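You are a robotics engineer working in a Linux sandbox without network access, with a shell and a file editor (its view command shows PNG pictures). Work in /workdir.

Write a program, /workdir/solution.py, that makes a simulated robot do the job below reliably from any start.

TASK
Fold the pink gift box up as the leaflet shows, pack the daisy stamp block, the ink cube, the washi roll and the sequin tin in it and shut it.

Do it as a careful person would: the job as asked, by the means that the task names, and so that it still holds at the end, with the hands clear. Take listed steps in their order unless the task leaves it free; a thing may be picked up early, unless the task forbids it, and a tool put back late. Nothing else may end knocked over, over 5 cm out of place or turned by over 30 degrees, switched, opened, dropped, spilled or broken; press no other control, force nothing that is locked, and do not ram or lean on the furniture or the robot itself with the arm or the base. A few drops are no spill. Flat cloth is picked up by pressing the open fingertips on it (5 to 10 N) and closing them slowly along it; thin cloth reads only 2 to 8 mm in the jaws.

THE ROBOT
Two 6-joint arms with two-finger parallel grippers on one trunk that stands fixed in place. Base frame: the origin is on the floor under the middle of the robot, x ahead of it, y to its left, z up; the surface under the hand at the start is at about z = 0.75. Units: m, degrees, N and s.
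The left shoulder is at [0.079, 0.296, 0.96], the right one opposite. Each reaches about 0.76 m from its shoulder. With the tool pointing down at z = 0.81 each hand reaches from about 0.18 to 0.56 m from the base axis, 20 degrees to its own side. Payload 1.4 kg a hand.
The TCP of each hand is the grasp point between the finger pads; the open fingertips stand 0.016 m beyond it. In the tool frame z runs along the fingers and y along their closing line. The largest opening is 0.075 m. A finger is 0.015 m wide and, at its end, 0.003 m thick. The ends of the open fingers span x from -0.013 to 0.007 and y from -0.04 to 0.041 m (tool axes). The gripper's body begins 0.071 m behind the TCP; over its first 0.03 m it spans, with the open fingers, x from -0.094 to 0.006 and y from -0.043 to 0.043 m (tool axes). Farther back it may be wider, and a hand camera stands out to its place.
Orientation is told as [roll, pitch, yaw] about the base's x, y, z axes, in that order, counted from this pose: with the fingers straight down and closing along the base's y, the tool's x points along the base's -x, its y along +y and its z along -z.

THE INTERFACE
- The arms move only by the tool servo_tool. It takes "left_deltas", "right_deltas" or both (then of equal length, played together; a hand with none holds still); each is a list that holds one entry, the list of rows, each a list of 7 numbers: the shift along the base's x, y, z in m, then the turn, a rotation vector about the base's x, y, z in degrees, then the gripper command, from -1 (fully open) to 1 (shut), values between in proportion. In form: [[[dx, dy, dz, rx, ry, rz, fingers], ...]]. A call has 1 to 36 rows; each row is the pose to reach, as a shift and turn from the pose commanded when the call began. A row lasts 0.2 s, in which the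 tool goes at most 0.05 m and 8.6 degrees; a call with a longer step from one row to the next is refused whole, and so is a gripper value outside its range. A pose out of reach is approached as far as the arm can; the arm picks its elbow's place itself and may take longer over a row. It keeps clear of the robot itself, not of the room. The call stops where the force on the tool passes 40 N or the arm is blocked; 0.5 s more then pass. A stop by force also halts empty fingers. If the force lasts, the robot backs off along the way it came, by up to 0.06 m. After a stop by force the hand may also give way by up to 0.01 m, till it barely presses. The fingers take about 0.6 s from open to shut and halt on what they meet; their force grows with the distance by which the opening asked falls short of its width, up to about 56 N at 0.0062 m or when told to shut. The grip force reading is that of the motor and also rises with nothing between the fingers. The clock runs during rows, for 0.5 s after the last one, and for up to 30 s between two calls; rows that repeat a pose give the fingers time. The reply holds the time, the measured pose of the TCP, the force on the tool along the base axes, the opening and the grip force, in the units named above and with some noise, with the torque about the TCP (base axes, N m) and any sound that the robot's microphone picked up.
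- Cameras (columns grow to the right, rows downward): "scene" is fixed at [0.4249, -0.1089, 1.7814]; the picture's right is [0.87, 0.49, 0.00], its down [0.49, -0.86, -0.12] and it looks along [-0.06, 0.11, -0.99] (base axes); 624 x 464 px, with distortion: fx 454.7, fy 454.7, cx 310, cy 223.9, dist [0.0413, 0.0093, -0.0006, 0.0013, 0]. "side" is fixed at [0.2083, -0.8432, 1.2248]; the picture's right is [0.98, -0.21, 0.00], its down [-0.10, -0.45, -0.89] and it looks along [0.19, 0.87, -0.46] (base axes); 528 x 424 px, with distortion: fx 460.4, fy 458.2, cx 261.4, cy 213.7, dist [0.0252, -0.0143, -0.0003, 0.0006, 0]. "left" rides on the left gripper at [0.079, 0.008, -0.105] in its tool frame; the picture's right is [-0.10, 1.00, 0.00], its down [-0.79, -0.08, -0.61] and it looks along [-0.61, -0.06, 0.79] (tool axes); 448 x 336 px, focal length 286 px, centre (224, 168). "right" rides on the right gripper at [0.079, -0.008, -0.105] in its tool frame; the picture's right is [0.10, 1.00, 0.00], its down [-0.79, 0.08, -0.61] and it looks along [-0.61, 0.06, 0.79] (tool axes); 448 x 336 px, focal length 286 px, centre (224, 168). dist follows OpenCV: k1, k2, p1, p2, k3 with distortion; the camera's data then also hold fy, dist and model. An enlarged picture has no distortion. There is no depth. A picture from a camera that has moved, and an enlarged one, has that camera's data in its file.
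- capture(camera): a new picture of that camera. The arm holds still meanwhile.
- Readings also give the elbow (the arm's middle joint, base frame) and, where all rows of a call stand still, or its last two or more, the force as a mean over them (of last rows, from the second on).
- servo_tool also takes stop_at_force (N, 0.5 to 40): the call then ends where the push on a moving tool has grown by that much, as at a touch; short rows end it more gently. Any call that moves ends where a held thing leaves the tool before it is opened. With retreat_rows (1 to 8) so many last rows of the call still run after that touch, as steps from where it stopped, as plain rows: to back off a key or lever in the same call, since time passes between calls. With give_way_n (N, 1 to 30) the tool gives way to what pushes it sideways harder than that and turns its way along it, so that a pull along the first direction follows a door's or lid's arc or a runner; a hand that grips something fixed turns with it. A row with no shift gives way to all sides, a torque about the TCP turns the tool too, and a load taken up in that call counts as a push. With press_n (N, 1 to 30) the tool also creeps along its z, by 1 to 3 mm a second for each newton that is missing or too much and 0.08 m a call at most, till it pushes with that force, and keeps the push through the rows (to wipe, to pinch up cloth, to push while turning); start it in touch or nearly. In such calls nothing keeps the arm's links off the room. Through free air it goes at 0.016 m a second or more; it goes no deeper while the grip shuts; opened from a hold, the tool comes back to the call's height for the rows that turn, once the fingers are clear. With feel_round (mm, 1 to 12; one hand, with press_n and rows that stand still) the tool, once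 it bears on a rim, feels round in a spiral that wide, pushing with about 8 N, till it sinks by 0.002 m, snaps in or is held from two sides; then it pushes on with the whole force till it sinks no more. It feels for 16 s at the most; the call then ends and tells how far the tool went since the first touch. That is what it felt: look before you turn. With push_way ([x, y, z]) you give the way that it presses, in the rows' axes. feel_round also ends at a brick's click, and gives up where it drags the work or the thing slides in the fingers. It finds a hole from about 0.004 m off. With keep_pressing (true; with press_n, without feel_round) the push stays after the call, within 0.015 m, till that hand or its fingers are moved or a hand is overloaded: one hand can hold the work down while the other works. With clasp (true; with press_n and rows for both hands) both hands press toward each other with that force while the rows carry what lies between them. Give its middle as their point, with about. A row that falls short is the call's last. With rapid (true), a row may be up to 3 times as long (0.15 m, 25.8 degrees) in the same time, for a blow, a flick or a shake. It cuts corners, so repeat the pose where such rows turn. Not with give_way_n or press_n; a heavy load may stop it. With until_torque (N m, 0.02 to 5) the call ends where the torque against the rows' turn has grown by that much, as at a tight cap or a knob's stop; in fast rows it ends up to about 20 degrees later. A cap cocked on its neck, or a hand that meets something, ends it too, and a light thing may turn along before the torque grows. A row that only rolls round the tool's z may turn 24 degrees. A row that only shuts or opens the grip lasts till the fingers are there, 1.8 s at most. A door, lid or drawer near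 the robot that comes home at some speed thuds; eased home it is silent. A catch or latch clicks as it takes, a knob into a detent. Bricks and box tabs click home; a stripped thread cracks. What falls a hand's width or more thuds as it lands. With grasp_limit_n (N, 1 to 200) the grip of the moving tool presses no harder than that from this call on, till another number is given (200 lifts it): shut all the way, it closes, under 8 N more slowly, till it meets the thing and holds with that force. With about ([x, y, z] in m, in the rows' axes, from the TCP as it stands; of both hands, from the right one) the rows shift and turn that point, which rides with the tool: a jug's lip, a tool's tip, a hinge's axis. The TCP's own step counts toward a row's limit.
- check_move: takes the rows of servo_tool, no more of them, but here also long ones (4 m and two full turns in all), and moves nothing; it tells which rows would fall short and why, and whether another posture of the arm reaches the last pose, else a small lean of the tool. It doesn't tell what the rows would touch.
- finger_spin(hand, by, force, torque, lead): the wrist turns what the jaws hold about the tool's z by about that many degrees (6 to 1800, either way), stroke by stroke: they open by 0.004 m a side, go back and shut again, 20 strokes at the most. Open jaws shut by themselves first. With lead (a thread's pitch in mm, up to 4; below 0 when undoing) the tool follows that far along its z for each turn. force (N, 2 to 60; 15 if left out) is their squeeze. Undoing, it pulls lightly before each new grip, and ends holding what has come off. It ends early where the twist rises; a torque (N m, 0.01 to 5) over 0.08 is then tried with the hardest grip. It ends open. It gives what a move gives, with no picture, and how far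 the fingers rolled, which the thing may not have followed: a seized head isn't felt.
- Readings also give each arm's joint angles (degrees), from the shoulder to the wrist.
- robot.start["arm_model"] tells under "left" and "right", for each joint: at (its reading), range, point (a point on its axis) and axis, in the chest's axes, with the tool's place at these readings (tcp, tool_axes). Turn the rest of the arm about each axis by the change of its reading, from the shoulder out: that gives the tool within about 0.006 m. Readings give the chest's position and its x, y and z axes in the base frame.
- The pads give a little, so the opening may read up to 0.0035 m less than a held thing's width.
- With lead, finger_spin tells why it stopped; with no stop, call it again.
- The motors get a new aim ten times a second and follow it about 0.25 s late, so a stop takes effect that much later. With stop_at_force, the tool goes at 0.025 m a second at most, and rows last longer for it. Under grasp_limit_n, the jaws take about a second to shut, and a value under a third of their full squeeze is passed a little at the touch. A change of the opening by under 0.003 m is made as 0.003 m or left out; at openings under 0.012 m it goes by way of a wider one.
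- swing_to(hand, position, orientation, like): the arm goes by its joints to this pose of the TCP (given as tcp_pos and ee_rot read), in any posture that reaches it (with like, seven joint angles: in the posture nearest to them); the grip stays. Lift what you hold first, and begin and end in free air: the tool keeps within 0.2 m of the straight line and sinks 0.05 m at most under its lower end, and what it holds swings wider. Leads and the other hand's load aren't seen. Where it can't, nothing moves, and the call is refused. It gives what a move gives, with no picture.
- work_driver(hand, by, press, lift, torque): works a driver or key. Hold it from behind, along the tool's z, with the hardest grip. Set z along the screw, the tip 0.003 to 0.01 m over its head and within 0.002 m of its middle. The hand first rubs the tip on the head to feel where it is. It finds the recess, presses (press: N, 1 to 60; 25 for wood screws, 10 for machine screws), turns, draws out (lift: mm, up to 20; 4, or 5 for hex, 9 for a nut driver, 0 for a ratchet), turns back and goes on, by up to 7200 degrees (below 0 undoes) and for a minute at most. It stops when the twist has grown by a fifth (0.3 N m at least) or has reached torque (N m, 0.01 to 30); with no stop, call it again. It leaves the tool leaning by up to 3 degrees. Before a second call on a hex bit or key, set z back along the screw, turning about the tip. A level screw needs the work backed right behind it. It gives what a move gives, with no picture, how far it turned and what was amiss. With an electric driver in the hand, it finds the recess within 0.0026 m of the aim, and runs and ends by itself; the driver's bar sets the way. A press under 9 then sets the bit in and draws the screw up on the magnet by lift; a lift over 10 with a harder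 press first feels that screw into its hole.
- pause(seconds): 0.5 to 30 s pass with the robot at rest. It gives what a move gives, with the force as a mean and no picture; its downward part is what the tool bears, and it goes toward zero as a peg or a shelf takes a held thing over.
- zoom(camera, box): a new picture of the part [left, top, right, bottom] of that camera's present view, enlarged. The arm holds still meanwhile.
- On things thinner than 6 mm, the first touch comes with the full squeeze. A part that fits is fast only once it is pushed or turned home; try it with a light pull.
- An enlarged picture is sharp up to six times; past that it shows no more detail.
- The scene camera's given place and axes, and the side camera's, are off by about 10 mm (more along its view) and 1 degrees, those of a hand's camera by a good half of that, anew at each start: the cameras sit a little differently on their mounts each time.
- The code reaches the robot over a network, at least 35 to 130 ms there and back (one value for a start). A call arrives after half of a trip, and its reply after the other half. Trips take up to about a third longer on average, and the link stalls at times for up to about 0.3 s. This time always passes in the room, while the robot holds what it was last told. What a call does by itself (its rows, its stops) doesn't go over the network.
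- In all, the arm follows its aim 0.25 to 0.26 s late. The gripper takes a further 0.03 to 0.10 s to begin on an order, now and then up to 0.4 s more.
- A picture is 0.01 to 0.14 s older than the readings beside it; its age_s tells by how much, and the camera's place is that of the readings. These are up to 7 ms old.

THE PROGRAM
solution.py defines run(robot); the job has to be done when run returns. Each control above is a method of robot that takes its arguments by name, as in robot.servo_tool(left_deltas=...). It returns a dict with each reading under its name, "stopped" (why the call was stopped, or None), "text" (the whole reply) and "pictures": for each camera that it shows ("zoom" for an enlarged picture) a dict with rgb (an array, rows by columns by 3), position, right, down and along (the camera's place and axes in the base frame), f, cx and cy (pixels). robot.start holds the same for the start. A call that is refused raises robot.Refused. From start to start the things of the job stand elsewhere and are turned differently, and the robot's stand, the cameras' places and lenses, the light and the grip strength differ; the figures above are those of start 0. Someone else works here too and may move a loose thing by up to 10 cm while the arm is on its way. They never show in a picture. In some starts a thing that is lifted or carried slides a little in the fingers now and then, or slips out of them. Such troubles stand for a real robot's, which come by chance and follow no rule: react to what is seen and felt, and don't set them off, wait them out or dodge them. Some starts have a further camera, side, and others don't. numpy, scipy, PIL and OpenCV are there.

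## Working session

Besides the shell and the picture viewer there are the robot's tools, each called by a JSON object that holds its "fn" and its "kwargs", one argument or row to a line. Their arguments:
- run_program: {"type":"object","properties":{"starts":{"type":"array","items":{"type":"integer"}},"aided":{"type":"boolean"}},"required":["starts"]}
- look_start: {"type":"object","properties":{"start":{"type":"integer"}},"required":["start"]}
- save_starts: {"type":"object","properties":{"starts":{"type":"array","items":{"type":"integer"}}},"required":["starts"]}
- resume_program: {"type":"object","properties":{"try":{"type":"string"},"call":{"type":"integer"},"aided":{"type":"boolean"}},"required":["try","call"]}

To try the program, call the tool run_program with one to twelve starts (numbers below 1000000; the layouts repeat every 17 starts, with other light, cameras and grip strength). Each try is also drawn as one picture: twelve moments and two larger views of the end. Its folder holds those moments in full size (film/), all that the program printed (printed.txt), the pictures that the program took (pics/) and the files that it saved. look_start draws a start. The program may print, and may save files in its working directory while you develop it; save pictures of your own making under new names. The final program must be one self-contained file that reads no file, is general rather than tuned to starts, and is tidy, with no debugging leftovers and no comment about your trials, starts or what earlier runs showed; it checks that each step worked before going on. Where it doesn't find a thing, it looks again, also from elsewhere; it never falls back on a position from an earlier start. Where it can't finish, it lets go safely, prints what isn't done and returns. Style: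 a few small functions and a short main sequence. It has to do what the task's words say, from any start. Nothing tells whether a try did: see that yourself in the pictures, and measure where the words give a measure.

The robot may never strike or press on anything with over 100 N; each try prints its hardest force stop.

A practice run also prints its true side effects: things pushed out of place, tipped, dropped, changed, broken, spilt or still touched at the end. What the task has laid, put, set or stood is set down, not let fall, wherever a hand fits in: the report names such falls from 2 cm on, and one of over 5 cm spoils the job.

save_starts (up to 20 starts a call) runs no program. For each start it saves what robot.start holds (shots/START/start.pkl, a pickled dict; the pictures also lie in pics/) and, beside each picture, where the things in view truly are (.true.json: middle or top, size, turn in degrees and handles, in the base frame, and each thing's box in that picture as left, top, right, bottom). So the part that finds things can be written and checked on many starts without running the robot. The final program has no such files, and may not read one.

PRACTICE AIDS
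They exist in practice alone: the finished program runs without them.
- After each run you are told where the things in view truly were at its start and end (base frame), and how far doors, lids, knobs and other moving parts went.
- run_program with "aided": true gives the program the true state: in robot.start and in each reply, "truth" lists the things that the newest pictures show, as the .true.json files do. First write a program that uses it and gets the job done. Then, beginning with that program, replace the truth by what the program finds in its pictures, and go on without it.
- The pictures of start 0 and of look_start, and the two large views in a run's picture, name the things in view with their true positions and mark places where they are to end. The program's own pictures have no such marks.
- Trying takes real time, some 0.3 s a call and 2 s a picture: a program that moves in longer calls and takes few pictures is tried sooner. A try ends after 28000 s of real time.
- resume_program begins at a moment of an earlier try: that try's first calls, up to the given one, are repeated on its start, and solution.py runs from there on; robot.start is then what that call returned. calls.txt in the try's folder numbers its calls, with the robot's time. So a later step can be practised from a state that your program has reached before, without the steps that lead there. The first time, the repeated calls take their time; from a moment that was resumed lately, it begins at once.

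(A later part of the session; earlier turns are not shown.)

```bash
cd /workdir && sed -n 1,330p src/e_steps.py
```

```text
# ---------------------------------------------------------------- getting ready

def reaching(heading, out=25):
    """The hand leans out along a heading and closes across it."""
    return turn(Z, heading) @ turn(Y, -out) @ DOWN


def viewpoint(arm, target, out=10, sideways=0, spin=0, height=100):
    """A pose of the hand from which its camera looks at a point."""
    for more in range(0, 50, 5):
        R = turn(Z, arm.heading(target)) @ turn(Y, -out - more) @ turn(X, sideways) @ turn(Z, spin) @ DOWN
        camera, sight = R @ (82, 0, -122) + height * Z, R @ (-0.5, 0, 0.87)
        at = target - camera + sight * camera[2] / sight[2] + height * Z
        if at[0] > 230 and arm.reaches(pose(at, R)):
            return at, R


def peer(bench, arm, target, height=100):
    """A view of a point from the hand's camera."""
    found = viewpoint(arm, target, height=height)
    if found:
        arm.travel(np.eye(4), *found, 75, height=height)
    return bench.hand_view(arm)


def inspect(bench, arm, name, target, height=100):
    """Let go of the box and measure a crease from a hand and then, with the arms clear, from above."""
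    bench.let_go()
    view = peer(bench, arm, apply(bench.place, target), height)
    arm.park()
    bench.look(name, view)


def until(bench, done, attempt, complaint, tries=3, crease=None):
    """Repeat an attempt till its result is seen; after a mishap let go and look afresh."""
    for _ in range(tries):
        if done():
            return
        try:
            attempt()
        except Stuck:
            log('MISHAP', complaint, '|', traceback.format_exc().splitlines()[-1][17:], re.findall(r', in (\w+)', traceback.format_exc())[2:])  #dev
            bench.let_go()
            bench.search()
            bench.look(crease)
    if not done():
        raise Stuck(complaint)


def true_up(bench, arm, targets):
    leans = [(10, 0, 0), (15, -20, 50), (20, 0, 90), (5, 25, 40), (-10, 0, 0), (15, 20, -50), (20, 0, -90), (5, -25, -40)]

    def attempt():
        poses = [viewpoint(arm, apply(bench.place, y * Y), *angles) for y, angles in zip(targets * 4, leans)]
        calibrate(bench, arm, filter(None, poses))

    until(bench, lambda: arm.errors.any(), attempt, f"the {arm.name} hand could not be trued up")


def prepare(bench):
    """Find the blank and the free part of the table, and true up both arms."""
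    bench.let_go()
    find_blank(bench)
    find_room(bench)
    true_box(bench)  #dev
    true_up(bench, bench.right, (-130, 60, 90))
    true_up(bench, bench.left, (100, 130))


def hold(bench, arm, at, R, gap, force=27):
    """Press the card to the table with the fingertips, leaning out further where the reach is short."""
    axis = turn(Z, arm.heading(bench.place[:3, 3])) @ Y @ bench.place[:3, :3]
    R = arm.first_reachable(bench.place, [(*at, -8), (*at, 60)], (turn(axis, -out) @ R for out in range(0, 40, 4)))
    arm.travel(bench.place, (*at, 10), R, gap)
    arm.touch()
    arm.go(push=-force * Z)
    show(bench, arm, 'hold')  #dev


def drag(bench, arm, goal):
    """Slide the flat blank by its centre of weight; that cannot turn it."""
    hold(bench, arm, (0, -60), reaching(arm.heading(goal[:3, 3]) - yaw_of(bench.place), 0), 4, 16)
    first, way = arm.aim()[:3, 3], apply(inv(bench.place), goal[:3, 3])
    arm.go(push=4.5 * way / norm(way) - 16 * Z)
    for t in [*np.linspace(0, 1, int(norm(way) / 10) + 2)[1:], 1, 1, 1, 1, 1]:
        if (first + way - arm.at()) @ way > 3 * norm(way):
            arm.follow(first + way * t, least=(-10, -10, -16), most=(10, 10, -16))
    show(bench, arm, 'dragged %s' % (arm.push @ arm.frame[:3, :3]).round())  #dev
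    arm.plan(push=0 * Z).plan(first + way + 20 * Z).go(first + way + 80 * Z, gap=75)


def carry(bench, arm, goal, side=1):
    """Slide the box by a side wall; the grip also sets that wall upright."""
    at = np.array([96.5 * side, -20, 25])
    R = arm.first_reachable(bench.place, [at, at + 55 * Z],
                            (turn(Y, -out * side) @ turn(Z, 90) @ DOWN for out in range(0, 30, 5)))
    arm.travel(bench.place, at, R, 70, height=80)
    arm.settle(2)
    arm.go(gap=3, grip=0, squeeze=20)
    arm.frame = goal
    arm.go(at, R, grip=0, pace=8, squeeze=20)
    arm.plan(gap=45).plan(at + 35 * Z).go(at + 55 * Z, gap=75)


def move_box(bench, x, y, yaw, support=60, room=()):
    """Bring the box as near to a handy place as the table's edge, the leaflet and the board allow.

    `support` is how much table its middle needs toward the robot; `room` lists points that the fingers need.
    """
    flat, R = bench.angles["far side"] < 70, turn(Z, yaw)
    card = on_rim(panel_poses(np.eye(4), bench.angles))
    outline = np.vstack([card, *room])
    x += bench.right.offset((x - 100, y, 30))[0]
    x = max(min(x, bench.far - (outline @ R[0]).max()), bench.edge + support)
    for aside in range(0, 100, 5):
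        goal = pose((x, y - aside, 0), R)
        swept = [apply(advance(bench.place, between(bench.place, goal) * t), card) for t in (0.4, 0.7)]
        if cdist(np.vstack([*swept, apply(goal, outline)])[:, :2], bench.board).min() > (20 if flat else 14):
            break
    log('goal', round(x), round(y - aside), round(yaw))  #dev

    def there():
        off, clear = between(bench.place, goal), apply(bench.place, outline)[:, 0].max() < bench.far + 8
        return clear and (norm(off[:3]) < 30 if flat else norm(off[:3]) < 10 and abs(off[5]) < 3)

    def slide():
        bench.left.park()
        (drag if flat else carry)(bench, bench.right, goal)
        bench.place = goal
        bench.look(None, bench.hand_view(bench.right))

    until(bench, there, slide, "the box could not be slid into reach", 5)


# ---------------------------------------------------------------- folding with one hand

def stand(arm, crease, foot, along, R, finger, sidestep):
    """Stand one fingertip on the card beside a crease, the other one beyond the panel's edge."""
    arm.travel(crease, (foot - sidestep, along, 10), R, 75, finger, height=70)
    arm.go((foot, along, 10), pace=6)
    arm.settle()
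    arm.touch()
    return arm.at()[0]


def step_off(bench, name, foot, along, R):
    """Let go, and measure the panel from both its sides."""
    arm, views = bench.right, []
    arm.go(gap=75, push=-5 * Z, pace=6)
    arm.plan(push=0 * Z).plan((foot - 5, along, 62), R)
    for places in range(-15, 30, 10), range(100, 30, -10):
        x = next((x for x in places if arm.reaches(arm.frame @ pose((x, along, 75), R))), 30)
        arm.go((x, along, 75), pace=20)
        views.append(bench.hand_view(arm))
    bench.look(name, *views)


def stroke(bench, name, length, along, spin, roll=40):
    """Clamp a panel between its edge and a fingertip on its parent, and roll the hand to raise it."""
    def tilted(degrees):
        return turn(Y, degrees) @ turn(Z, spin) @ DOWN

    def span(tilt):
        rise = min(length * sin(angle) + foot * sin(tilt), 0.98 * length)
        return foot * cos(tilt) + np.sqrt(length ** 2 - rise ** 2)

    arm, angle, inner = bench.right, max(0, bench.angles[name]), -np.sign(spin)
    flat = angle < 10
    foot = min(70 - length * cos(angle) - HALF_CARD * sin(angle), 0.75 * length)
    foot = stand(arm, bench.crease(name), foot, along, tilted(-2.8 if flat else 2), inner, 0 if flat else 20)
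    if flat:
        arm.finger = 0.3 * inner
        arm.go(push=-22 * Z)
        arm.go(grip=span(0) - 16, rows=4, squeeze=15)
        arm.q, arm.gap, arm.finger = arm.joints(), arm.opening(), inner
        show(bench, arm, 'clamp')  #dev
        arm.go(R=tilted(4), grip=arm.gap - 8, rows=6, squeeze=17)
    else:
        arm.plan(push=-22 * Z).go(gap=span(0))
    show(bench, arm, 'begun')  #dev
    for tilt in 4 + (roll - 4) * np.linspace(0.1, 1, 14) ** 1.5:
        arm.plan(R=tilted(tilt), gap=span(tilt), grip=span(tilt) - 8)
    arm.play(squeeze=17 if flat else 15)
    show(bench, arm, 'roll')  #dev
    if angle > 35:
        bench.robot.pause(seconds=8)
    step_off(bench, name, foot, along, tilted(0))


def lay_over(bench, name, length, along, spin, over):
    """Stand one finger clear of a raised panel, lay the panel over with the other and let the crease set."""
    def across(degrees):
        x = foot * (1 + 0.63 * cos(degrees)) + np.interp(degrees, (125, 150), (1.5, 4))
        z = foot * 0.63 * sin(degrees) - HALF_CARD * (1 + cos(degrees))
        return dict(R=turn(Y, np.degrees(np.arctan2(z, x))) @ turn(Z, spin) @ DOWN, gap=min(75, np.hypot(x, z)))

    arm, angle, upright = bench.right, bench.angles[name], turn(Y, 6) @ turn(Z, spin) @ DOWN
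    foot = stand(arm, bench.crease(name), min(57, 70 - length * cos(angle)), along, upright, -np.sign(spin), 15)
    arm.plan(push=-27 * Z)
    for degrees in np.linspace(angle - 5, over, 14):
        arm.plan(**across(degrees))
    arm.play(squeeze=20)
    show(bench, arm, 'over %d' % over)  #dev
    bench.robot.pause(seconds=15)
    step_off(bench, name, foot - 5, along, upright)


def fold_up(bench, name, length, along, spin, least, over):
    """Work a panel up till it stays at the least angle; card springs back, so it is bent further than that."""
    overs = iter(range(over, 360, 6))

    def attempt():
        if bench.angles[name] > length + 8:
            lay_over(bench, name, length, along, spin, min(next(overs), 170))
        else:
            stroke(bench, name, length, along, spin)

    until(bench, lambda: bench.angles[name] > least, attempt, f"the {name} would not stand up", 9, name)


def fold_sides(bench):
    move_box(bench, 400, min(-170, bench.place[1, 3]), yaw_of(bench.place), support=100, room=[(160, -30, 0)])
    fold_up(bench, "far side", 48, 30, -90, 83, 155)
    move_box(bench, 390, -215, -11, support=105, room=[(-20, 225, 0)])
    fold_up(bench, "near side", 48, -30, 90, 83, 155)


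def fold_lid_flaps(bench):
    move_box(bench, 380, -150, 0, support=75, room=[(150, -225, 0)])
    fold_up(bench, "far wing", 39.7, 225, 90, 89, 161)
    move_box(bench, 380, -150, 0, support=100)
    fold_up(bench, "near wing", 39.7, -225, -90, 89, 161)
    fold_up(bench, "flap", 39, 15, -90, 63, 120)


# ---------------------------------------------------------------- folding with both hands

def sweep_ear(bench, arm, sx, sy):
    """Sweep an ear round with one finger and pinch it toward its side wall."""
    out, inward, reach, over = sy * Y, -sx * X, 42, 145
    hinge = np.array([96.5 * sx, 89.3 * sy, 16])
    start = hinge + reach * out - 30 * inward
    R = arm.first_reachable(bench.place, [start - 12 * inward + 50 * Z, hinge + reach * (0.3 * inward - 0.8 * out)],
                            (turn(Y, -lean) @ turn(Z, spin * sy) @ turn(Y, 21) @ DOWN
                             for lean in range(0, 40, 4) for spin in range(90, 60, -5)))
    arm.travel(bench.place, start - abs(R[0, 2]) * 25 * inward, R, 12, sx * sy, height=85)
    arm.settle(2)
    show(bench, arm, 'ear %s' % rotvec(R @ DOWN).round())  #dev
    for angle in np.linspace(0, over, 11):
        tip = hinge + reach * (cos(angle - 2) * out + sin(angle - 2) * inward)
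        backing = hinge + 32 * Z - 20 * out - np.interp(angle, (120, over), (22, 3)) * inward
        arm.plan(tip, gap=abs((tip - backing) @ R[:, 1]),
                 push=1.5 * (cos(min(angle, 90)) * inward - sin(angle) * out), pace=8)
    arm.play()
    show(bench, arm, 'swept')  #dev
    bench.robot.pause(seconds=10)
    arm.plan(hinge + 5 * out + 45 * inward, gap=70, push=0 * Z).go(hinge + 80 * out + 45 * inward + 60 * Z, gap=75)


def fold_ear(bench, name):
    """The hand at that end folds an ear in while the other one holds the blank down."""
    sx, sy = (1 if word in name else -1 for word in ("far", "front"))
    arm, holder = (bench.left, bench.right)[::sy]

    def attempt():
        move_box(bench, 384 - 6 * sy, -215, -11, room=[(145 * sx, 135 * sy, 0), (-20, 225, 0)])
        if not holder.push.any():
            arm.park()
            hold(bench, holder, (15, -118 * sy), turn(X, 20 * sy) @ turn(Z, 90 * sy) @ DOWN, 60)
            bench.look(None, bench.hand_view(holder))
        sweep_ear(bench, arm, sx, sy)
        bench.angles[name] = 86
        bench.look(name, peer(bench, arm, apply(bench.place, (100 * sx + 20, 130 * sy, 0)), 90))

    until(bench, lambda: bench.angles[name] > 72, attempt, f"the {name} would not stay in", 3, name)


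def fold_ears(bench):
    for end in "back", "front":
        fold_ear(bench, f"near {end} ear")
        fold_ear(bench, f"far {end} ear")
        bench.let_go()
    for side, name in (1, "far side"), (-1, "near side"):
        if bench.angles[name] < 80:
            carry(bench, bench.right, bench.place, side)
            inspect(bench, bench.right, name, 0 * Z)


def toward(degrees):
    return cos(degrees) * Y + sin(degrees) * Z


def lean(degrees, out=22):
    """The hand closes along the box and leans toward its front."""
    return turn(X, -degrees) @ turn(Y, -out) @ DOWN


def roll_over(arm, first):
    """With a finger under the inner wall, raise the front wall from its angle and roll the inner wall over the ears."""
    def under(front):
        return hinge + 48.2 * toward(front) + 30 * toward(front + 35) + 4 * toward(front - 55)

    hinge, wide = np.array([-20, 86.5, HALF_CARD]), 56 * (first > 40)
    start = under(first) if first > 10 else hinge + (0, 78, 6)
    arm.travel(arm.other.frame, start + 31 * Y, lean(41), wide, -1)
    arm.settle()
    arm.go(start, pace=6)
    show(None, arm, 'under')  #dev
    least, before = (-1.5, -6, -16), 0 * Z
    for front in np.arange(90, first - 5, -9)[::-1]:
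        push, gap = 2.5 * toward(front + 100), max(wide, np.interp(front, (45, 90), (0, 50)))
        arm.follow(under(front), lean(min(50, 41 + front / 3)), gap, push - before, least, (1.5, 1, 5))
        before = push
        if front % 45 == 0: show(None, arm, front)  #dev
    for over in range(133, 214, 8):
        at = hinge + 48.2 * Z + 6.6 * toward(min(over, 185)) + 30 * toward(over) + 3 * toward(over - 90)
        tilt = np.interp(over, (115, 150, 185, 213), (50, 45, 33, 18))
        gap = (89 + np.interp(over, (115, 150, 185), (15, 6, 0)) - at[1]) / cos(tilt)
        push = -3.5 * Y - np.interp(over, (115, 180, 200, 213), (2, 5, 8, 7)) * Z
        arm.follow(at, lean(tilt), gap, push - before, least, (1.5, -2.5, 0))
        before = push
        if over in (149, 181, 213, 245): show(None, arm, (over, (arm.push @ arm.frame[:3, :3]).round().astype(int).tolist()))  #dev


def click_tabs(arm):
    """Pinch the double wall at its foot, then wipe it down till the tabs click into their slots."""
    R = arm.first_reachable(arm.frame, [(-20, 75, 35)], (lean(0, out) for out in range(22, 45, 4)))
    arm.finger, arm.q, arm.clicked = 1, arm.joints(), False
```

```bash
cd /workdir && sed -n 331,700p src/e_steps.py; cat src/dev.py; cat mk.py
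```

```text
    arm.go((-20, 88, 24), R, 30, -3 * Z, rows=8)
    show(None, arm, 'upright')  #dev
    for force in (10, 18, 26):
        if arm.at()[2] > 12:
            arm.go((-20, 88, 8), push=-force * Z, pace=4)
            show(None, arm, 'low')  #dev
    for grip in (8.5, 7.5, 9.5, 6.5):
        arm.go(gap=10, push=-3 * Z, grip=4, rows=10, squeeze=35)
        show(None, arm, 'squeezed')  #dev
        if arm.opening() < 6:
            raise Stuck("the double wall is not between the fingers")
        arm.plan(gap=16, grip=16, rows=3).go((-20, 88, 30), push=4 * Z, pace=5)
        arm.go(gap=10, push=0 * Z, grip=grip, rows=5)
        show(None, arm, 'gripped')  #dev
        arm.go((-20, 88, 10), push=-22 * Z, grip=grip, rows=12)
        show(None, arm, 'drawn')  #dev
        arm.go(push=0 * Z, grip=grip)
        if arm.clicked:
            break
    arm.finger = 0
    arm.go((-20, 83, 20), gap=44)


def fold_front(bench):
    def attempt():
        until(bench, lambda: bench.angles["front"] + bench.angles["top"] > 14,
              lambda: stroke(bench, "top", 51.8, -25, 90, roll=48), "the inner wall's edge would not lift", 6, "top")
        hold(bench, bench.right, (-20, -40), turn(X, 22) @ DOWN, 4)
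        roll_over(bench.left, max(0, bench.angles["front"]))
        click_tabs(bench.left)
        bench.angles.update(dict.fromkeys(("near side", "far side", "near front ear", "far front ear"), 89))
        inspect(bench, bench.left, "front", 50 * Y)

    def locked():
        return bench.angles["front"] > 80 and bench.angles["top"] + bench.angles["inner"] > 160

    until(bench, locked, attempt, "the front wall did not lock", 4, "front")


def on_lid(back, lid, along, under=0):
    """A point of the lid, so far along from its hinge and under its middle plane."""
    out = 180 - back - lid
    return HALF_CARD * Z - 86.5 * Y + 48.2 * toward(180 - back) + along * toward(out) + under * toward(out - 90)


def raise_back(bench):
    """Lift the lid by its flap, so that the back wall's crease takes a set."""
    arm = bench.right

    def grip(back, depth=20):
        flap = bench.angles["flap"]
        return on_lid(back, 0, 162.8 + depth * cos(flap), depth * sin(flap)), lean(flap + 0.72 * back - 78)

    def attempt():
        first = bench.angles["back"]
        arm.travel(bench.place, *grip(first, 70), 34)
        hold(bench, bench.left, (0, 30), lean(22), 4)
        arm.go(*grip(first))
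        arm.settle(2)
        arm.go(gap=3, grip=0, rows=4, squeeze=20)
        for back in np.linspace(first, 84, 9):
            arm.plan(*grip(back), push=1.2 * toward(90 - back), grip=0)
        arm.go(grip=0, rows=45, squeeze=20)
        show(bench, arm, 'up')  #dev
        for back in (75, 65, 55, 46):
            arm.plan(*grip(back), push=0 * Z, grip=0)
        arm.play(squeeze=20)
        arm.plan(gap=30).plan(*grip(46, 60)).go(grip(46, 60)[0] + 60 * Z)
        bench.angles["back"] = 35
        inspect(bench, bench.left, "back", 0 * Z)

    move_box(bench, 380, -150, 0)
    until(bench, lambda: bench.angles["back"] > 22, attempt, "the back wall would not come up", 3, "back")


# ---------------------------------------------------------------- packing

GENTLE = 14  # squeeze on the things that are packed
SPOTS = dict(zip(THINGS, ((-38, -30), (40, -25), (-38, 26), (42, 26))))


def locate(bench, name):
    """Look for a thing from above, again with the arm out of the way, then from the hand."""
    def views():
        yield bench.scene_view()
        bench.left.park()
        yield bench.scene_view()
        for target in np.linspace((*bench.board.mean(0), 0), bench.place[:3, 3], 3):
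            yield peer(bench, bench.left, target, 170)

    for view in views():
        thing = find_thing(view, name)
        if thing is not None:
            return thing
    raise Stuck(f"the {name} was not found")


def pick(bench, name, thing):
    """Take a thing in the left hand; tell whether it is held."""
    arm, width = bench.left, THINGS[name][0]

    def grasp(thing):
        at = thing[:3, 3] + 10 * Z
        headings = yaw_of(thing) + np.arange(-180, 180, 90 if name in SQUARE else 10)
        headings = headings[np.argsort(abs(headings - arm.heading(at) + 10))]
        return at, arm.first_reachable(np.eye(4), [at, at + 60 * Z],
                                       (reaching(heading, out) for out in (25, 35) for heading in headings))

    at, R = grasp(thing)
    arm.travel(np.eye(4), at + 58 * Z - 10 * R[:, 2], R, 75)
    thing = find_thing(bench.hand_view(arm), name)
    log(name, at, thing is not None and thing[:3, 3], [apply(bench.to_mine, world(t['centre'])) for t in bench.robot.truth if t['name'] == name])  #dev
    if thing is None or norm(thing[:2, 3] - at[:2]) > 25:
        return False
    at, R = grasp(thing)
    arm.plan(at + 35 * Z, R, min(75, width + 28)).go(at, pace=8)
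    if arm.at()[2] > at[2] + 4:
        return False
    arm.go(gap=width, grip=0, rows=3, squeeze=GENTLE)
    show(bench, arm, 'took')  #dev
    return abs(arm.opening() - width) < 8


def pack(bench, name, spot):
    """Carry a thing low over the table and the front wall, and set it down in the box."""
    arm = bench.left
    R = arm.first_reachable(bench.place, [(*spot, 7), (*spot, 70)],
                            (reaching(heading, out) for out in (25, 31, 37) for heading in (-90, -75, -60)))
    for _ in range(8):
        if pick(bench, name, locate(bench, name)):
            arm.frame = bench.place
            start = arm.aim()[:3, 3]
            for at, turned, push in ((start * (1, 1, 0) + 68 * Z, None, 0), ((*spot, 68), R, 0), ((*spot, 16), R, 0), ((*spot, 5), R, 1)):
                if arm.opening() > 15:
                    arm.go(at, turned, push=-push * Z, grip=0, pace=18 - 14 * push, squeeze=GENTLE)
            if arm.opening() > 15:
                show(bench, arm, 'down')  #dev
                arm.plan(gap=arm.opening() + 12, push=0 * Z, rows=3).go((*spot, 80))
                return
        arm.go(gap=arm.opening() + 12)
    raise Stuck(f"the {name} is not in the box")


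def pack_things(bench):
    for name, spot in SPOTS.items():
        pack(bench, name, spot)


# ---------------------------------------------------------------- shutting

def hooked(tilt):
    """One finger leans on the front wall's inner edge, its tip in the box: place, turn, opening."""
    return np.array([0, 78.4, 51.2]) - 10 * toward(90 - tilt), lean(tilt), (14 + 10 * sin(tilt)) / cos(tilt)


def lower_lid(arm, lid, force):
    arm.follow(on_lid(90, lid, 100, -2), lean(lid / 3 - 55), least=(0, -1, -force), most=(0, 4, 0))
    if lid in (30, 60, 70, 76, 84): show(None, arm, lid)  #dev
    if arm.at()[2] - arm.aim()[2, 3] > 12:
        raise Stuck("the lid is caught")


def shut_lid(bench):
    left, right = bench.left, bench.right

    def attempt():
        inspect(bench, left, "back", 0 * Z)
        left.travel(bench.place, (0, 85, 62), lean(45), 40, -1)
        left.settle()
        left.touch()
        show(bench, left, 'touched')  #dev
        left.go(push=-20 * Z - 2 * Y)
        show(bench, left, 'hold')  #dev
        first = bench.angles["back"]
        right.travel(bench.place, on_lid(first, 0, 190, -20), lean(-55), 0, 1, height=230)
        right.plan(on_lid(first, 0, 150, -8))
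        for back in np.linspace(first, 90, 7):
            right.plan(on_lid(back, 0, np.interp(back, (34, 65, 90), (150, 135, 100)), -2), push=toward(90 - back))
        right.go(push=2 * Y)
        for lid in range(6, 61, 6):
            lower_lid(right, lid, 7)
        left.go(push=0 * Z)
        left.go(*hooked(50), pace=5)
        show(bench, left, 'horn')  #dev
        for lid in (64, 67, 70):
            lower_lid(right, lid, 1)
        for tilt in (42, 34, 26, 20):
            left.go(*hooked(tilt), pace=6)
        show(bench, left, 'levered')  #dev
        for lid, tilt in ((73, 22), (76, 25), (79, 28), (82, 31), (84, 34)):
            left.go(*hooked(tilt))
            lower_lid(right, lid, 5)
        left.plan(gap=40).go(hooked(34)[0] + 70 * toward(56), pace=6)
        right.go(on_lid(90, 91, 100, -4), push=-4 * Z, pace=4)
        show(bench, right, 'pressed')  #dev
        bench.robot.pause(seconds=15)
        bench.angles.update(back=89, lid=91, flap=88)
        inspect(bench, left, "lid", 50 * Y)

    until(bench, lambda: bench.angles["lid"] > 87, attempt, "the lid does not stay shut", 1)


STEPS = [prepare, fold_sides, fold_ears, fold_front, fold_lid_flaps, raise_back, pack_things, shut_lid]
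import pickle, time, base64, zlib, traceback
_log = open('log.txt', 'w'); _rows = open('rows.txt', 'w'); _t0 = time.time(); _kept = [0]; _B = []
np.set_printoptions(linewidth=220, suppress=True, precision=1)
def log(*a, **k): print(*a, file=_log, flush=True, **k)
def keep(kind, **data):
    _kept[0] += 1
    if KEEP: pickle.dump(data, open('%s_%03d.pkl' % (kind, _kept[0]), 'wb'))
def remarks(r):
    extra = [l for l in r['text'].split('\n') if not l.startswith(('time', 'left_', 'right_', 'chest', 'stops so far', 'left joints', 'right joints'))]
    if extra: log('TEXT', extra)
def short(n): return ''.join(w[0] for w in n.split()) if ' ' in n else n
def true_angles(robot):
    out = {}
    for t in robot.truth:
        if 'now' in t:
            n = t['name'].replace('pink gift box ', '').replace('right', 'near').replace('left', 'far').replace('lid ', '').replace(' wall', '').replace('wall ', '')
            out[n] = t['now']
    return out
def true_box(b):
    t = [t for t in b.robot.truth if t['name'] == 'pink gift box']
    if not t: return None
    T = pose(world(t[0]['centre']) - 1.5 * Z, turn(Z, t[0]['yaw'] - 180))
    if not hasattr(b, 'to_mine'): b.to_mine = b.place @ inv(T)
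    d = between(np.eye(4), inv(b.place) @ b.to_mine @ T)
    return np.r_[d[[0, 1, 2, 5]], t[0]['tilt']].round().astype(int)
def cheat(b):
    b.robot.capture(camera='scene')
    b.angles.update({k: v for k, v in true_angles(b.robot).items() if k in b.angles})
    t = [t for t in b.robot.truth if t['name'] == 'pink gift box']
    b.place = b.to_mine @ pose(world(t[0]['centre']) * [1, 1, 0], turn(Z, t[0]['yaw'] - 180)); b.place[2, 3] = 0
    log('cheat', b.place[:2, 3], rotvec(b.place[:3, :3])[2].round(), ' '.join('%s:%.0f' % (short(k), v) for k, v in b.angles.items() if abs(v) > 1))
def report(b, names, score, x):
    ta = true_angles(b.robot); off = true_box(b)
    log('  look#%d' % _kept[0], b.place[:2, 3].round(), round(rotvec(b.place[:3, :3])[2], 1), 'sc', int(score), 'off', off, ' '.join('%s %.0f(%s)' % (short(n), b.angles[n], ta.get(n, '?')) for n in names), '#cam', x.round(1) if len(x) and (abs(x) / CAMERA_SPREAD[6:6 + len(x)]).max() > 1.5 else '')
    if CHEAT and off is not None:
        if norm(off[:2]) > 6 or abs(off[3]) > 3: log('WRONG place'); b.place = b.place @ pose((*off[:2], 0), turn(Z, off[3]))
        for n in names:
            if abs(ta.get(n, b.angles[n]) - b.angles[n]) > (3 if b.angles[n] > 60 or ta.get(n, 0) > 60 else 7): log('WRONG', n); b.angles[n] = ta[n]
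def show(b, arm, tag='', half=0, cam='side', at=None):
    b = _B[0]; p = arm.at(); F = arm.frame[:3, :3].T
    if half and PICS:
        c = b.robot.cams.get(cam) or b.robot.cams['scene']; cam = cam if cam in b.robot.cams else 'scene'
        d = apply(inv(stated_pose(c)), apply(arm.frame, p + 10 * Z if at is None else at)); x, y = d[:2] / d[2] * c['f'] + [c['cx'], c['cy']]; w = half / d[2] * c['f']; H, W = c['shape']
        try: b.robot.zoom(camera=cam, box=[int(max(0, x - w)), int(max(0, y - w * H / W)), int(min(W, x + w)), int(min(H, y + w * H / W))]); _kept[0] += 1; cv2.imwrite('s_%03d.png' % _kept[0], cv2.putText(b.robot.last['pictures']['zoom']['rgb'][..., ::-1].copy(), str(tag), (5, 35), 0, 1.2, (0, 255, 255), 2))
        except b.robot.Refused as e: log(e)
    log(tag, arm.name[0], p.round().astype(int), 'e', (p - arm.aim()[:3, 3]).round().astype(int), 'F', (F @ arm.read('ft_force')).round().astype(int), 'Ty%.1f' % (F @ arm.read('torque'))[1], 'o%.0f/%.0f' % (arm.opening(), arm.read('grasp_force')),
        'box', true_box(b), ' '.join('%s:%.0f' % (short(k), v) for k, v in sorted(true_angles(b.robot).items()) if abs(v - b.robot.shown.get(k, 0)) > 0.9))
    b.robot.shown.update({k: v for k, v in true_angles(b.robot).items() if abs(v - b.robot.shown.get(k, 0)) > 0.9})
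class Spy:
    def __init__(s, robot):
        s.r = robot; s.start = robot.start; s.Refused = robot.Refused; s.n = 0; s.truth = robot.start.get('truth', []); s.shown = {}
        s.cams = {k: {**{a: b for a, b in v.items() if a != 'rgb'}, 'shape': v['rgb'].shape[:2]} for k, v in robot.start.get('pictures', {}).items()}
    def __getattr__(s, k):
        def f(**a):
            s.n += 1; prev = s.__dict__.get('last', {}); s.last = getattr(s.r, k)(**a)
            if k == 'servo_tool':
                h = 'left' if 'left_deltas' in a else 'right'
                print(s.n, h, s.last['time'], s.last['stopped'], '\n', np.array(a[h + '_deltas'][0]) * [1e3, 1e3, 1e3, 1, 1, 1, 1], '\n', *[s.last[h + '_' + x] for x in ('tcp_pos', 'ee_rot', 'joint angles', 'ft_force')], file=_rows, flush=True)
            pass; s.truth = s.last.get('truth') or s.truth; s.time = s.last.get('time', s.__dict__.get('time', 0)); return s.last
        return f
def save(b, i):
    arm = lambda a: {**a.__dict__, 'robot': None, 'other': None, 'reply': {k: v for k, v in a.reply.items() if k.startswith(('left', 'right'))}}
    d = {**b.__dict__, 'robot': (b.robot.n, b.robot.cams), 'left': arm(b.left), 'right': arm(b.right), 'scene': {**b.scene, 'rgb': 0 * b.scene['rgb']}}
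    open('ck_%d.txt' % i, 'w').write('%d\n' % b.robot.n + base64.b64encode(zlib.compress(pickle.dumps(d))).decode())
def run(robot):
    robot = Spy(robot)
    if STATE:
        d = pickle.loads(zlib.decompress(base64.b64decode(STATE))); b = Bench.__new__(Bench); b.__dict__.update(d); robot.n, robot.cams = d['robot']; b.robot = robot
        for h in ('left', 'right'): a = Arm.__new__(Arm); a.__dict__.update(d[h]); a.robot = robot; a.low[2] = 38; setattr(b, h, a); a.__dict__.setdefault('last_row', (a.command, 1 - a.gap / 37.5)); a.__dict__.setdefault('squeeze', 25)
        b.left.other, b.right.other = b.right, b.left; b.left.reply = b.right.reply = robot.start if 'left_tcp_pos' in robot.start else b.left.reply
    else: b = Bench(robot)
    _B[:] = [b]
    for i, step in list(enumerate(STEPS))[FIRST:LAST + 1]:
        name = step.__name__
        try: step(b)
        except Exception as e: log('FAILED', name, repr(e), re.sub(r'[ ~^]{6,}', ' ', traceback.format_exc())[-500:] if not isinstance(e, Stuck) else ''); break
        save(b, i + 1); log('== done', i, name, 'call', robot.n, 'sim', round(robot.time), 'real', round(time.time() - _t0))
#!/usr/bin/env python3
"""mk.py first last [run]  : dev build ; mk.py final"""
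import sys,glob,os
src=''.join(open(f).read() for f in sorted(glob.glob('/workdir/src/[a-z]_*.py')))
if sys.argv[1]=='final':
    src=''.join(l for l in src.splitlines(True) if not l.rstrip().endswith('#dev'))
else:
    a,b=int(sys.argv[1]),int(sys.argv[2]); state=''
    if a:
        d=glob.glob(f'/workdir/runs/{sys.argv[3]}*')[0]; n,state=open(f'{d}/ck_{a}.txt').read().split('\n'); print('resume',os.path.basename(d),n)
    src+=f"\nCHEAT={os.environ.get('CHEAT',0)}\nFIRST,LAST,STATE,PICS,KEEP={a},{b},{state!r},{os.environ.get('PICS',1)},{os.environ.get('KEEP',1)}\n"+open('/workdir/src/dev.py').read()
if os.environ.get('EXP'): src+=open('/workdir/exp.py').read()+'\nSTEPS=[exp]*(FIRST+1)\n'
compile(src,'solution.py','exec'); open('/workdir/solution.py','w').write(src)
```

```bash
cd /workdir && ls -d runs/091*; cat dg.py; cut -c1-220 runs/091_start14/log.txt | grep -n -A70 "== done 2"
```

```text
runs/091_start11
runs/091_start13
runs/091_start14
runs/091_start15
runs/091_start3
runs/091_start4
runs/091_start8
runs/091_start9
#!/usr/bin/env python3
import sys,glob,re
for d in sorted(glob.glob(f'/workdir/runs/{sys.argv[1]}*')):
    out=[]
    for l in open(d+'/log.txt'):
        l=' '.join(l.split('#cam')[0].split())
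        if l.startswith('=='): out.append('|%s@%s|'%(l.split()[2],l.split()[7]))
        elif l.startswith('look'):
            m=re.search(r'\] (\w+ -?\d+\(.*)',l) or re.search(r'None (\w+ -?\d+)\(',l)
            if m: out.append(re.sub(r'\.\d','',m[1]).replace(' ',''))
            elif 'low' in l: out.append(l)
        elif l.startswith('goal'): pass
        elif l.startswith('WRONG'): out.append('WRONG' if 'place' not in l else 'WRONGPLACE')
        elif l.startswith('TEXT'):
            out.append('<left>' if 'left the tool' in l else '<'+re.sub(r"the commanded pose.*|approached as far as the arm can|\(the readings.*?\)",'',l[7:-2])[:130]+'>')
        elif l.startswith(('FAILED','MISHAP','IK','Not done','NOTE')): out.append(l[:260])
    print(d.split('/')[-1],re.sub(r'(IK short \w+ \d+) \[.*?\]( IK short.*?\])*',r'\1',' '.join(out)),'\n')
71:== done 2 fold_ears call 307 sim 705 real 679
72-clamp r [ 18 -28   5] e [ 3 -2  4] F [ 0  1 27] Ty-0.4 o69/13 box [ 0  3  1 -1  0] ffe:87 fs:83 nfe:84 ns:85
73-begun r [ 17 -27   5] e [ 1 -1  5] F [-1  1 23] Ty-0.9 o68/14 box [ 0  3  1 -1  0] inner:4 top:4
74-TEXT ['stopped in row 14 (right hand): the held thing left the tool; the commanded pose is now the measured one']
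75-roll r [  7 -31   1] e [-8 -5  1] F [-2 -1 28] Ty-0.2 o53/0 box [ 0 -5  1  0  0] ffe:75 inner:0 top:15
76-  look#23 [ 363. -221.] -11.3 sc 448 off [0 1 1 0 0] top 15(15.4) #cam 
77-hold r [-26 -38   7] e [-4  2  2] F [ 0  0 31] Ty-0.1 o2/0 box [0 1 0 0 0] 
78-under l [-16 179   7] e [ 4 15  0] F [-5 10  8] Ty-0.0 o0/0 box [0 1 0 0 0] 
79-0 l [-14 181   8] e [ 6 19 -7] F [-2 11  1] Ty0.0 o0/0 box [0 1 0 0 0] 
80-45 l [-20 126  66] e [ 0 -3  2] F [ 1  3 -2] Ty-0.0 o0/0 box [0 1 0 0 0] ffe:78 fs:81 front:47 inner:7 top:30
81-90 l [-20  70  81] e [ 0 -3  4] F [-2  3  4] Ty0.0 o50/0 box [0 1 0 0 0] ffe:93 front:90 nfe:91 ns:84 top:28
82-(149, [0, -3, -5]) l [-20  55  74] e [ 0 -2  3] F [-1  4  6] Ty0.0 o53/1 box [0 1 0 0 0] ffe:99 front:92 inner:13 nfe:104 top:47
83-(181, [1, -4, -8]) l [-20  44  54] e [ 0 -5  2] F [-3  4  8] Ty0.1 o48/1 box [0 1 0 0 0] ffe:96 fs:83 inner:54 nfe:96 top:48
84-(213, [-1, -3, -4]) l [-28  49  24] e [ -8  -4 -11] F [0 1 1] Ty-0.0 o37/2 box [0 1 0 0 0] ffe:89 fs:86 front:88 inner:96 nfe:89 ns:86 top:47
85-upright l [-27  85  12] e [ -7  -3 -12] F [-3  2  0] Ty0.0 o31/2 box [0 1 0 0 0] inner:104
86-squeezed l [-24  87  11] e [ -4  -1 -13] F [ 4 -4  0] Ty0.0 o8/30 box [0 1 0 0 0] fs:88 front:91 inner:121 ns:88 top:58
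87-TEXT ['stopped in row 5 (left hand): the held thing left the tool; the commanded pose is now the measured one']
88-gripped l [-23  88  25] e [-3  0 -5] F [ 2 -5  0] Ty0.1 o8/53 box [0 1 0 0 0] 
89-drawn l [-28  83  15] e [-8 -5  5] F [-1 -3 31] Ty-0.1 o8/53 box [0 1 0 0 0] 
90-squeezed l [-24  86  21] e [-4 -2 11] F [-2 -1 15] Ty0.0 o8/28 box [0 1 0 0 0] 
91-gripped l [-23  88  26] e [-3  0 -4] F [ 2 -4  1] Ty-0.0 o8/22 box [0 1 0 0 0] top:57
92-drawn l [-28  82  15] e [-8 -6  5] F [-2  0 29] Ty-0.2 o9/24 box [0 1 0 0 0] inner:119 top:60
93-squeezed l [-24  86  21] e [-4 -2 11] F [-1 -2 15] Ty0.2 o8/31 box [0 1 0 0 0] 
94-TEXT ['stopped in row 5 (left hand): the held thing left the tool; the commanded pose is now the measured one']
95-TEXT ['stopped in row 2 (left hand): the held thing left the tool; the commanded pose is now the measured one']
96-gripped l [-22  88  27] e [-2  0 -3] F [ 2 -3 -2] Ty-0.0 o10/6 box [0 1 0 0 0] inner:120 top:57
97-drawn l [-28  82   6] e [-8 -6 -4] F [ 0 -2 24] Ty0.0 o9/6 box [0 1 0 0 0] inner:119 top:60
98-squeezed l [-25  87   7] e [-5 -1 -3] F [-4  1  6] Ty-0.1 o9/30 box [0 1 0 0 0] 
99-gripped l [-22  88  28] e [-2  0 -2] F [ 2 -4  1] Ty0.0 o8/19 box [0 1 0 0 0] inner:122 top:57
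100-drawn l [-27  83  15] e [-7 -5  5] F [-1 -2 27] Ty-0.1 o9/22 box [0 1 0 0 0] inner:119 top:60
101-  look#24 low -84.5
102-MISHAP the front wall did not lock |  the box is not seen as it should be ['inspect', 'look']
103-search [ 360. -176.] -12
104-  look#25 [ 366. -164.] -12.2 sc 114 off [1 1 0 0 0] front 38(?) top 51(?) inner 54(?) #cam 
105-hold r [-28 -38   6] e [-6  2  0] F [ 0 -3 30] Ty-0.1 o4/0 box [1 1 0 0 0] back:9 ffe:83 fs:85 front:42 inner:72 nbe:89 nfe:82 ns:86
106-under l [-20 137  57] e [ 0  0 -2] F [-2  1  2] Ty0.1 o0/20 box [1 1 0 0 0] top:27
107-45.0 l [-20 123  71] e [ 0 -7  6] F [ 0  0 -1] Ty0.0 o0/20 box [1 1 0 0 0] 
108-90.0 l [-18  66  98] e [ 2 -7 22] F [-6  5 11] Ty0.1 o50/0 box [1 1 0 0 0] ffe:108 fs:87 front:62 inner:74 nfe:106 ns:87 top:43
109-(149, [1, -4, -15]) l [-20  47  97] e [ 0 -9 26] F [-5  9 27] Ty0.2 o53/0 box [1 1 0 0 0] ffe:115 fs:91 front:66 inner:63 nfe:112 ns:90 top:56
110-(181, [1, -6, -16]) l [-17  40  84] e [  3 -10  32] F [-6 11 30] Ty0.2 o50/0 box [1 1 0 0 0] ffe:118 fs:92 front:69 inner:58 nfe:98 top:59
111-(213, [1, -6, -16]) l [-15  38  65] e [  5 -15  30] F [-6  6 27] Ty0.1 o39/0 box [1 1 0 0 0] ffe:121 front:73 nfe:88 ns:87 top:56
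112-upright l [-10  68  55] e [ 10 -20  31] F [-4  1 12] Ty0.1 o30/0 box [1 1 0 0 0] ffe:127 front:86 inner:61 nfe:89 top:46
113-low l [-12  67  52] e [  8 -21  44] F [-5  0 28] Ty0.1 o30/0 box [1 1 0 0 0] 
114-low l [-13  65  48] e [  7 -23  40] F [-4  0 32] Ty0.1 o30/0 box [1 1 0 0 0] 
115-low l [-13  63  48] e [  6 -25  40] F [-4 -1 40] Ty0.0 o29/0 box [1 1 0 0 0] ffe:126
116-TEXT ['stopped in row 2 (left hand): the force on the tool passed its limit at 42 N (the readings are from after the stop); the commanded pose is now the measured one']
117-MISHAP the front wall did not lock |  the left arm was held up ['click_tabs', 'go', 'play']
118-search [ 360. -168.] -12
119-  look#26 [ 366. -163.] -12.1 sc 76 off [1 1 0 0 0] front 47(?) top 56(?) inner 59(?) #cam 
120-hold r [-26 -37   6] e [-5  2  0] F [ 1 -3 30] Ty-0.0 o4/0 box [1 1 0 0 0] ffe:87 fs:85 front:51 inner:72 nfe:84 ns:86 top:34
121-under l [-20 128  65] e [ 0  1 -1] F [-1  1  2] Ty0.1 o56/0 box [2 2 0 0 0] 
122-45.0 l [-22 126  68] e [-2 -4  3] F [0 0 1] Ty-0.0 o56/0 box [2 2 0 0 0] 
123-90.0 l [-21  74  74] e [-1  1 -2] F [-1  1  1] Ty0.0 o56/0 box [2 2 0 0 0] 
124-(149, [1, -3, -1]) l [-25  60  62] e [-5  3 -9] F [-3  3  1] Ty-0.0 o54/1 box [2 2 0 0 0] front:57
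125-TEXT ['stopped in row 2 (left hand): the held thing left the tool; the commanded pose is now the measured one']
126-(181, [2, -5, 0]) l [-21  56  46] e [-1  6 -6] F [-3  6  3] Ty0.1 o47/5 box [2 2 0 0 0] front:60 inner:86 nfe:86 top:30
127-(213, [2, -6, -2]) l [-20  56  34] e [ 0  3 -1] F [-4  9  3] Ty0.2 o42/24 box [2 1 0 0 0] ffe:97 fs:92 front:71 inner:107 nfe:97 ns:92 top:14
128-upright l [-19  83  24] e [ 1 -5  0] F [-1  5  4] Ty0.2 o41/23 box [2 1 0 0 0] ffe:98 front:83 inner:117 nfe:98 top:8
129-low l [-18  81  22] e [ 2 -7 14] F [-2  1 18] Ty-0.0 o41/22 box [2 1 0 0 0] front:84
130-low l [-20  79  18] e [ 0 -9 10] F [-1  1 24] Ty-0.2 o40/21 box [2 1 0 0 0] front:86 inner:120
131-low l [-21  78   9] e [ -1 -10   1] F [ 0 -1 27] Ty-0.3 o39/24 box [2 1 0 0 0] front:87 inner:121
132-squeezed l [-16  76   9] e [  4 -12   1] F [ 2 -5  0] Ty-0.2 o35/28 box [2 1 0 0 0] ffe:89 fs:88 inner:124 nfe:89 ns:88 top:11
133-gripped l [-16  78  11] e [  4 -10 -19] F [ 4 -6 -2] Ty-0.2 o35/25 box [2 2 0 0 0] front:86 top:13
134-drawn l [-19  71   6] e [  1 -17  -4] F [ 1 -4 23] Ty-0.1 o34/23 box [2 2 0 0 0] inner:123 ns:89 top:14
135-squeezed l [-17  76   7] e [  3 -12  -3] F [ 0 -2  7] Ty-0.1 o34/31 box [2 2 0 0 0] fs:89
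136-gripped l [-16  78  10] e [  4 -10 -20] F [ 7 -7 -1] Ty0.5 o34/25 box [1 2 0 0 0] top:16
137-drawn l [-20  72   6] e [  0 -16  -4] F [ 2 -3 24] Ty0.2 o34/24 box [1 2 0 0 0] 
138-squeezed l [-18  77   7] e [  2 -11  -3] F [ 0 -1  6] Ty0.0 o34/32 box [1 2 0 0 0] 
139-gripped l [-17  78  10] e [  3  -9 -20] F [ 5 -5  0] Ty0.2 o34/27 box [1 3 0 0 0] 
140-drawn l [-20  72   6] e [  0 -16  -4] F [ 1 -4 22] Ty-0.0 o34/26 box [1 3 0 0 0] 
141-squeezed l [-18  77   7] e [  2 -11  -3] F [ 0 -2  7] Ty0.1 o34/32 box [1 3 0 0 0] 
```

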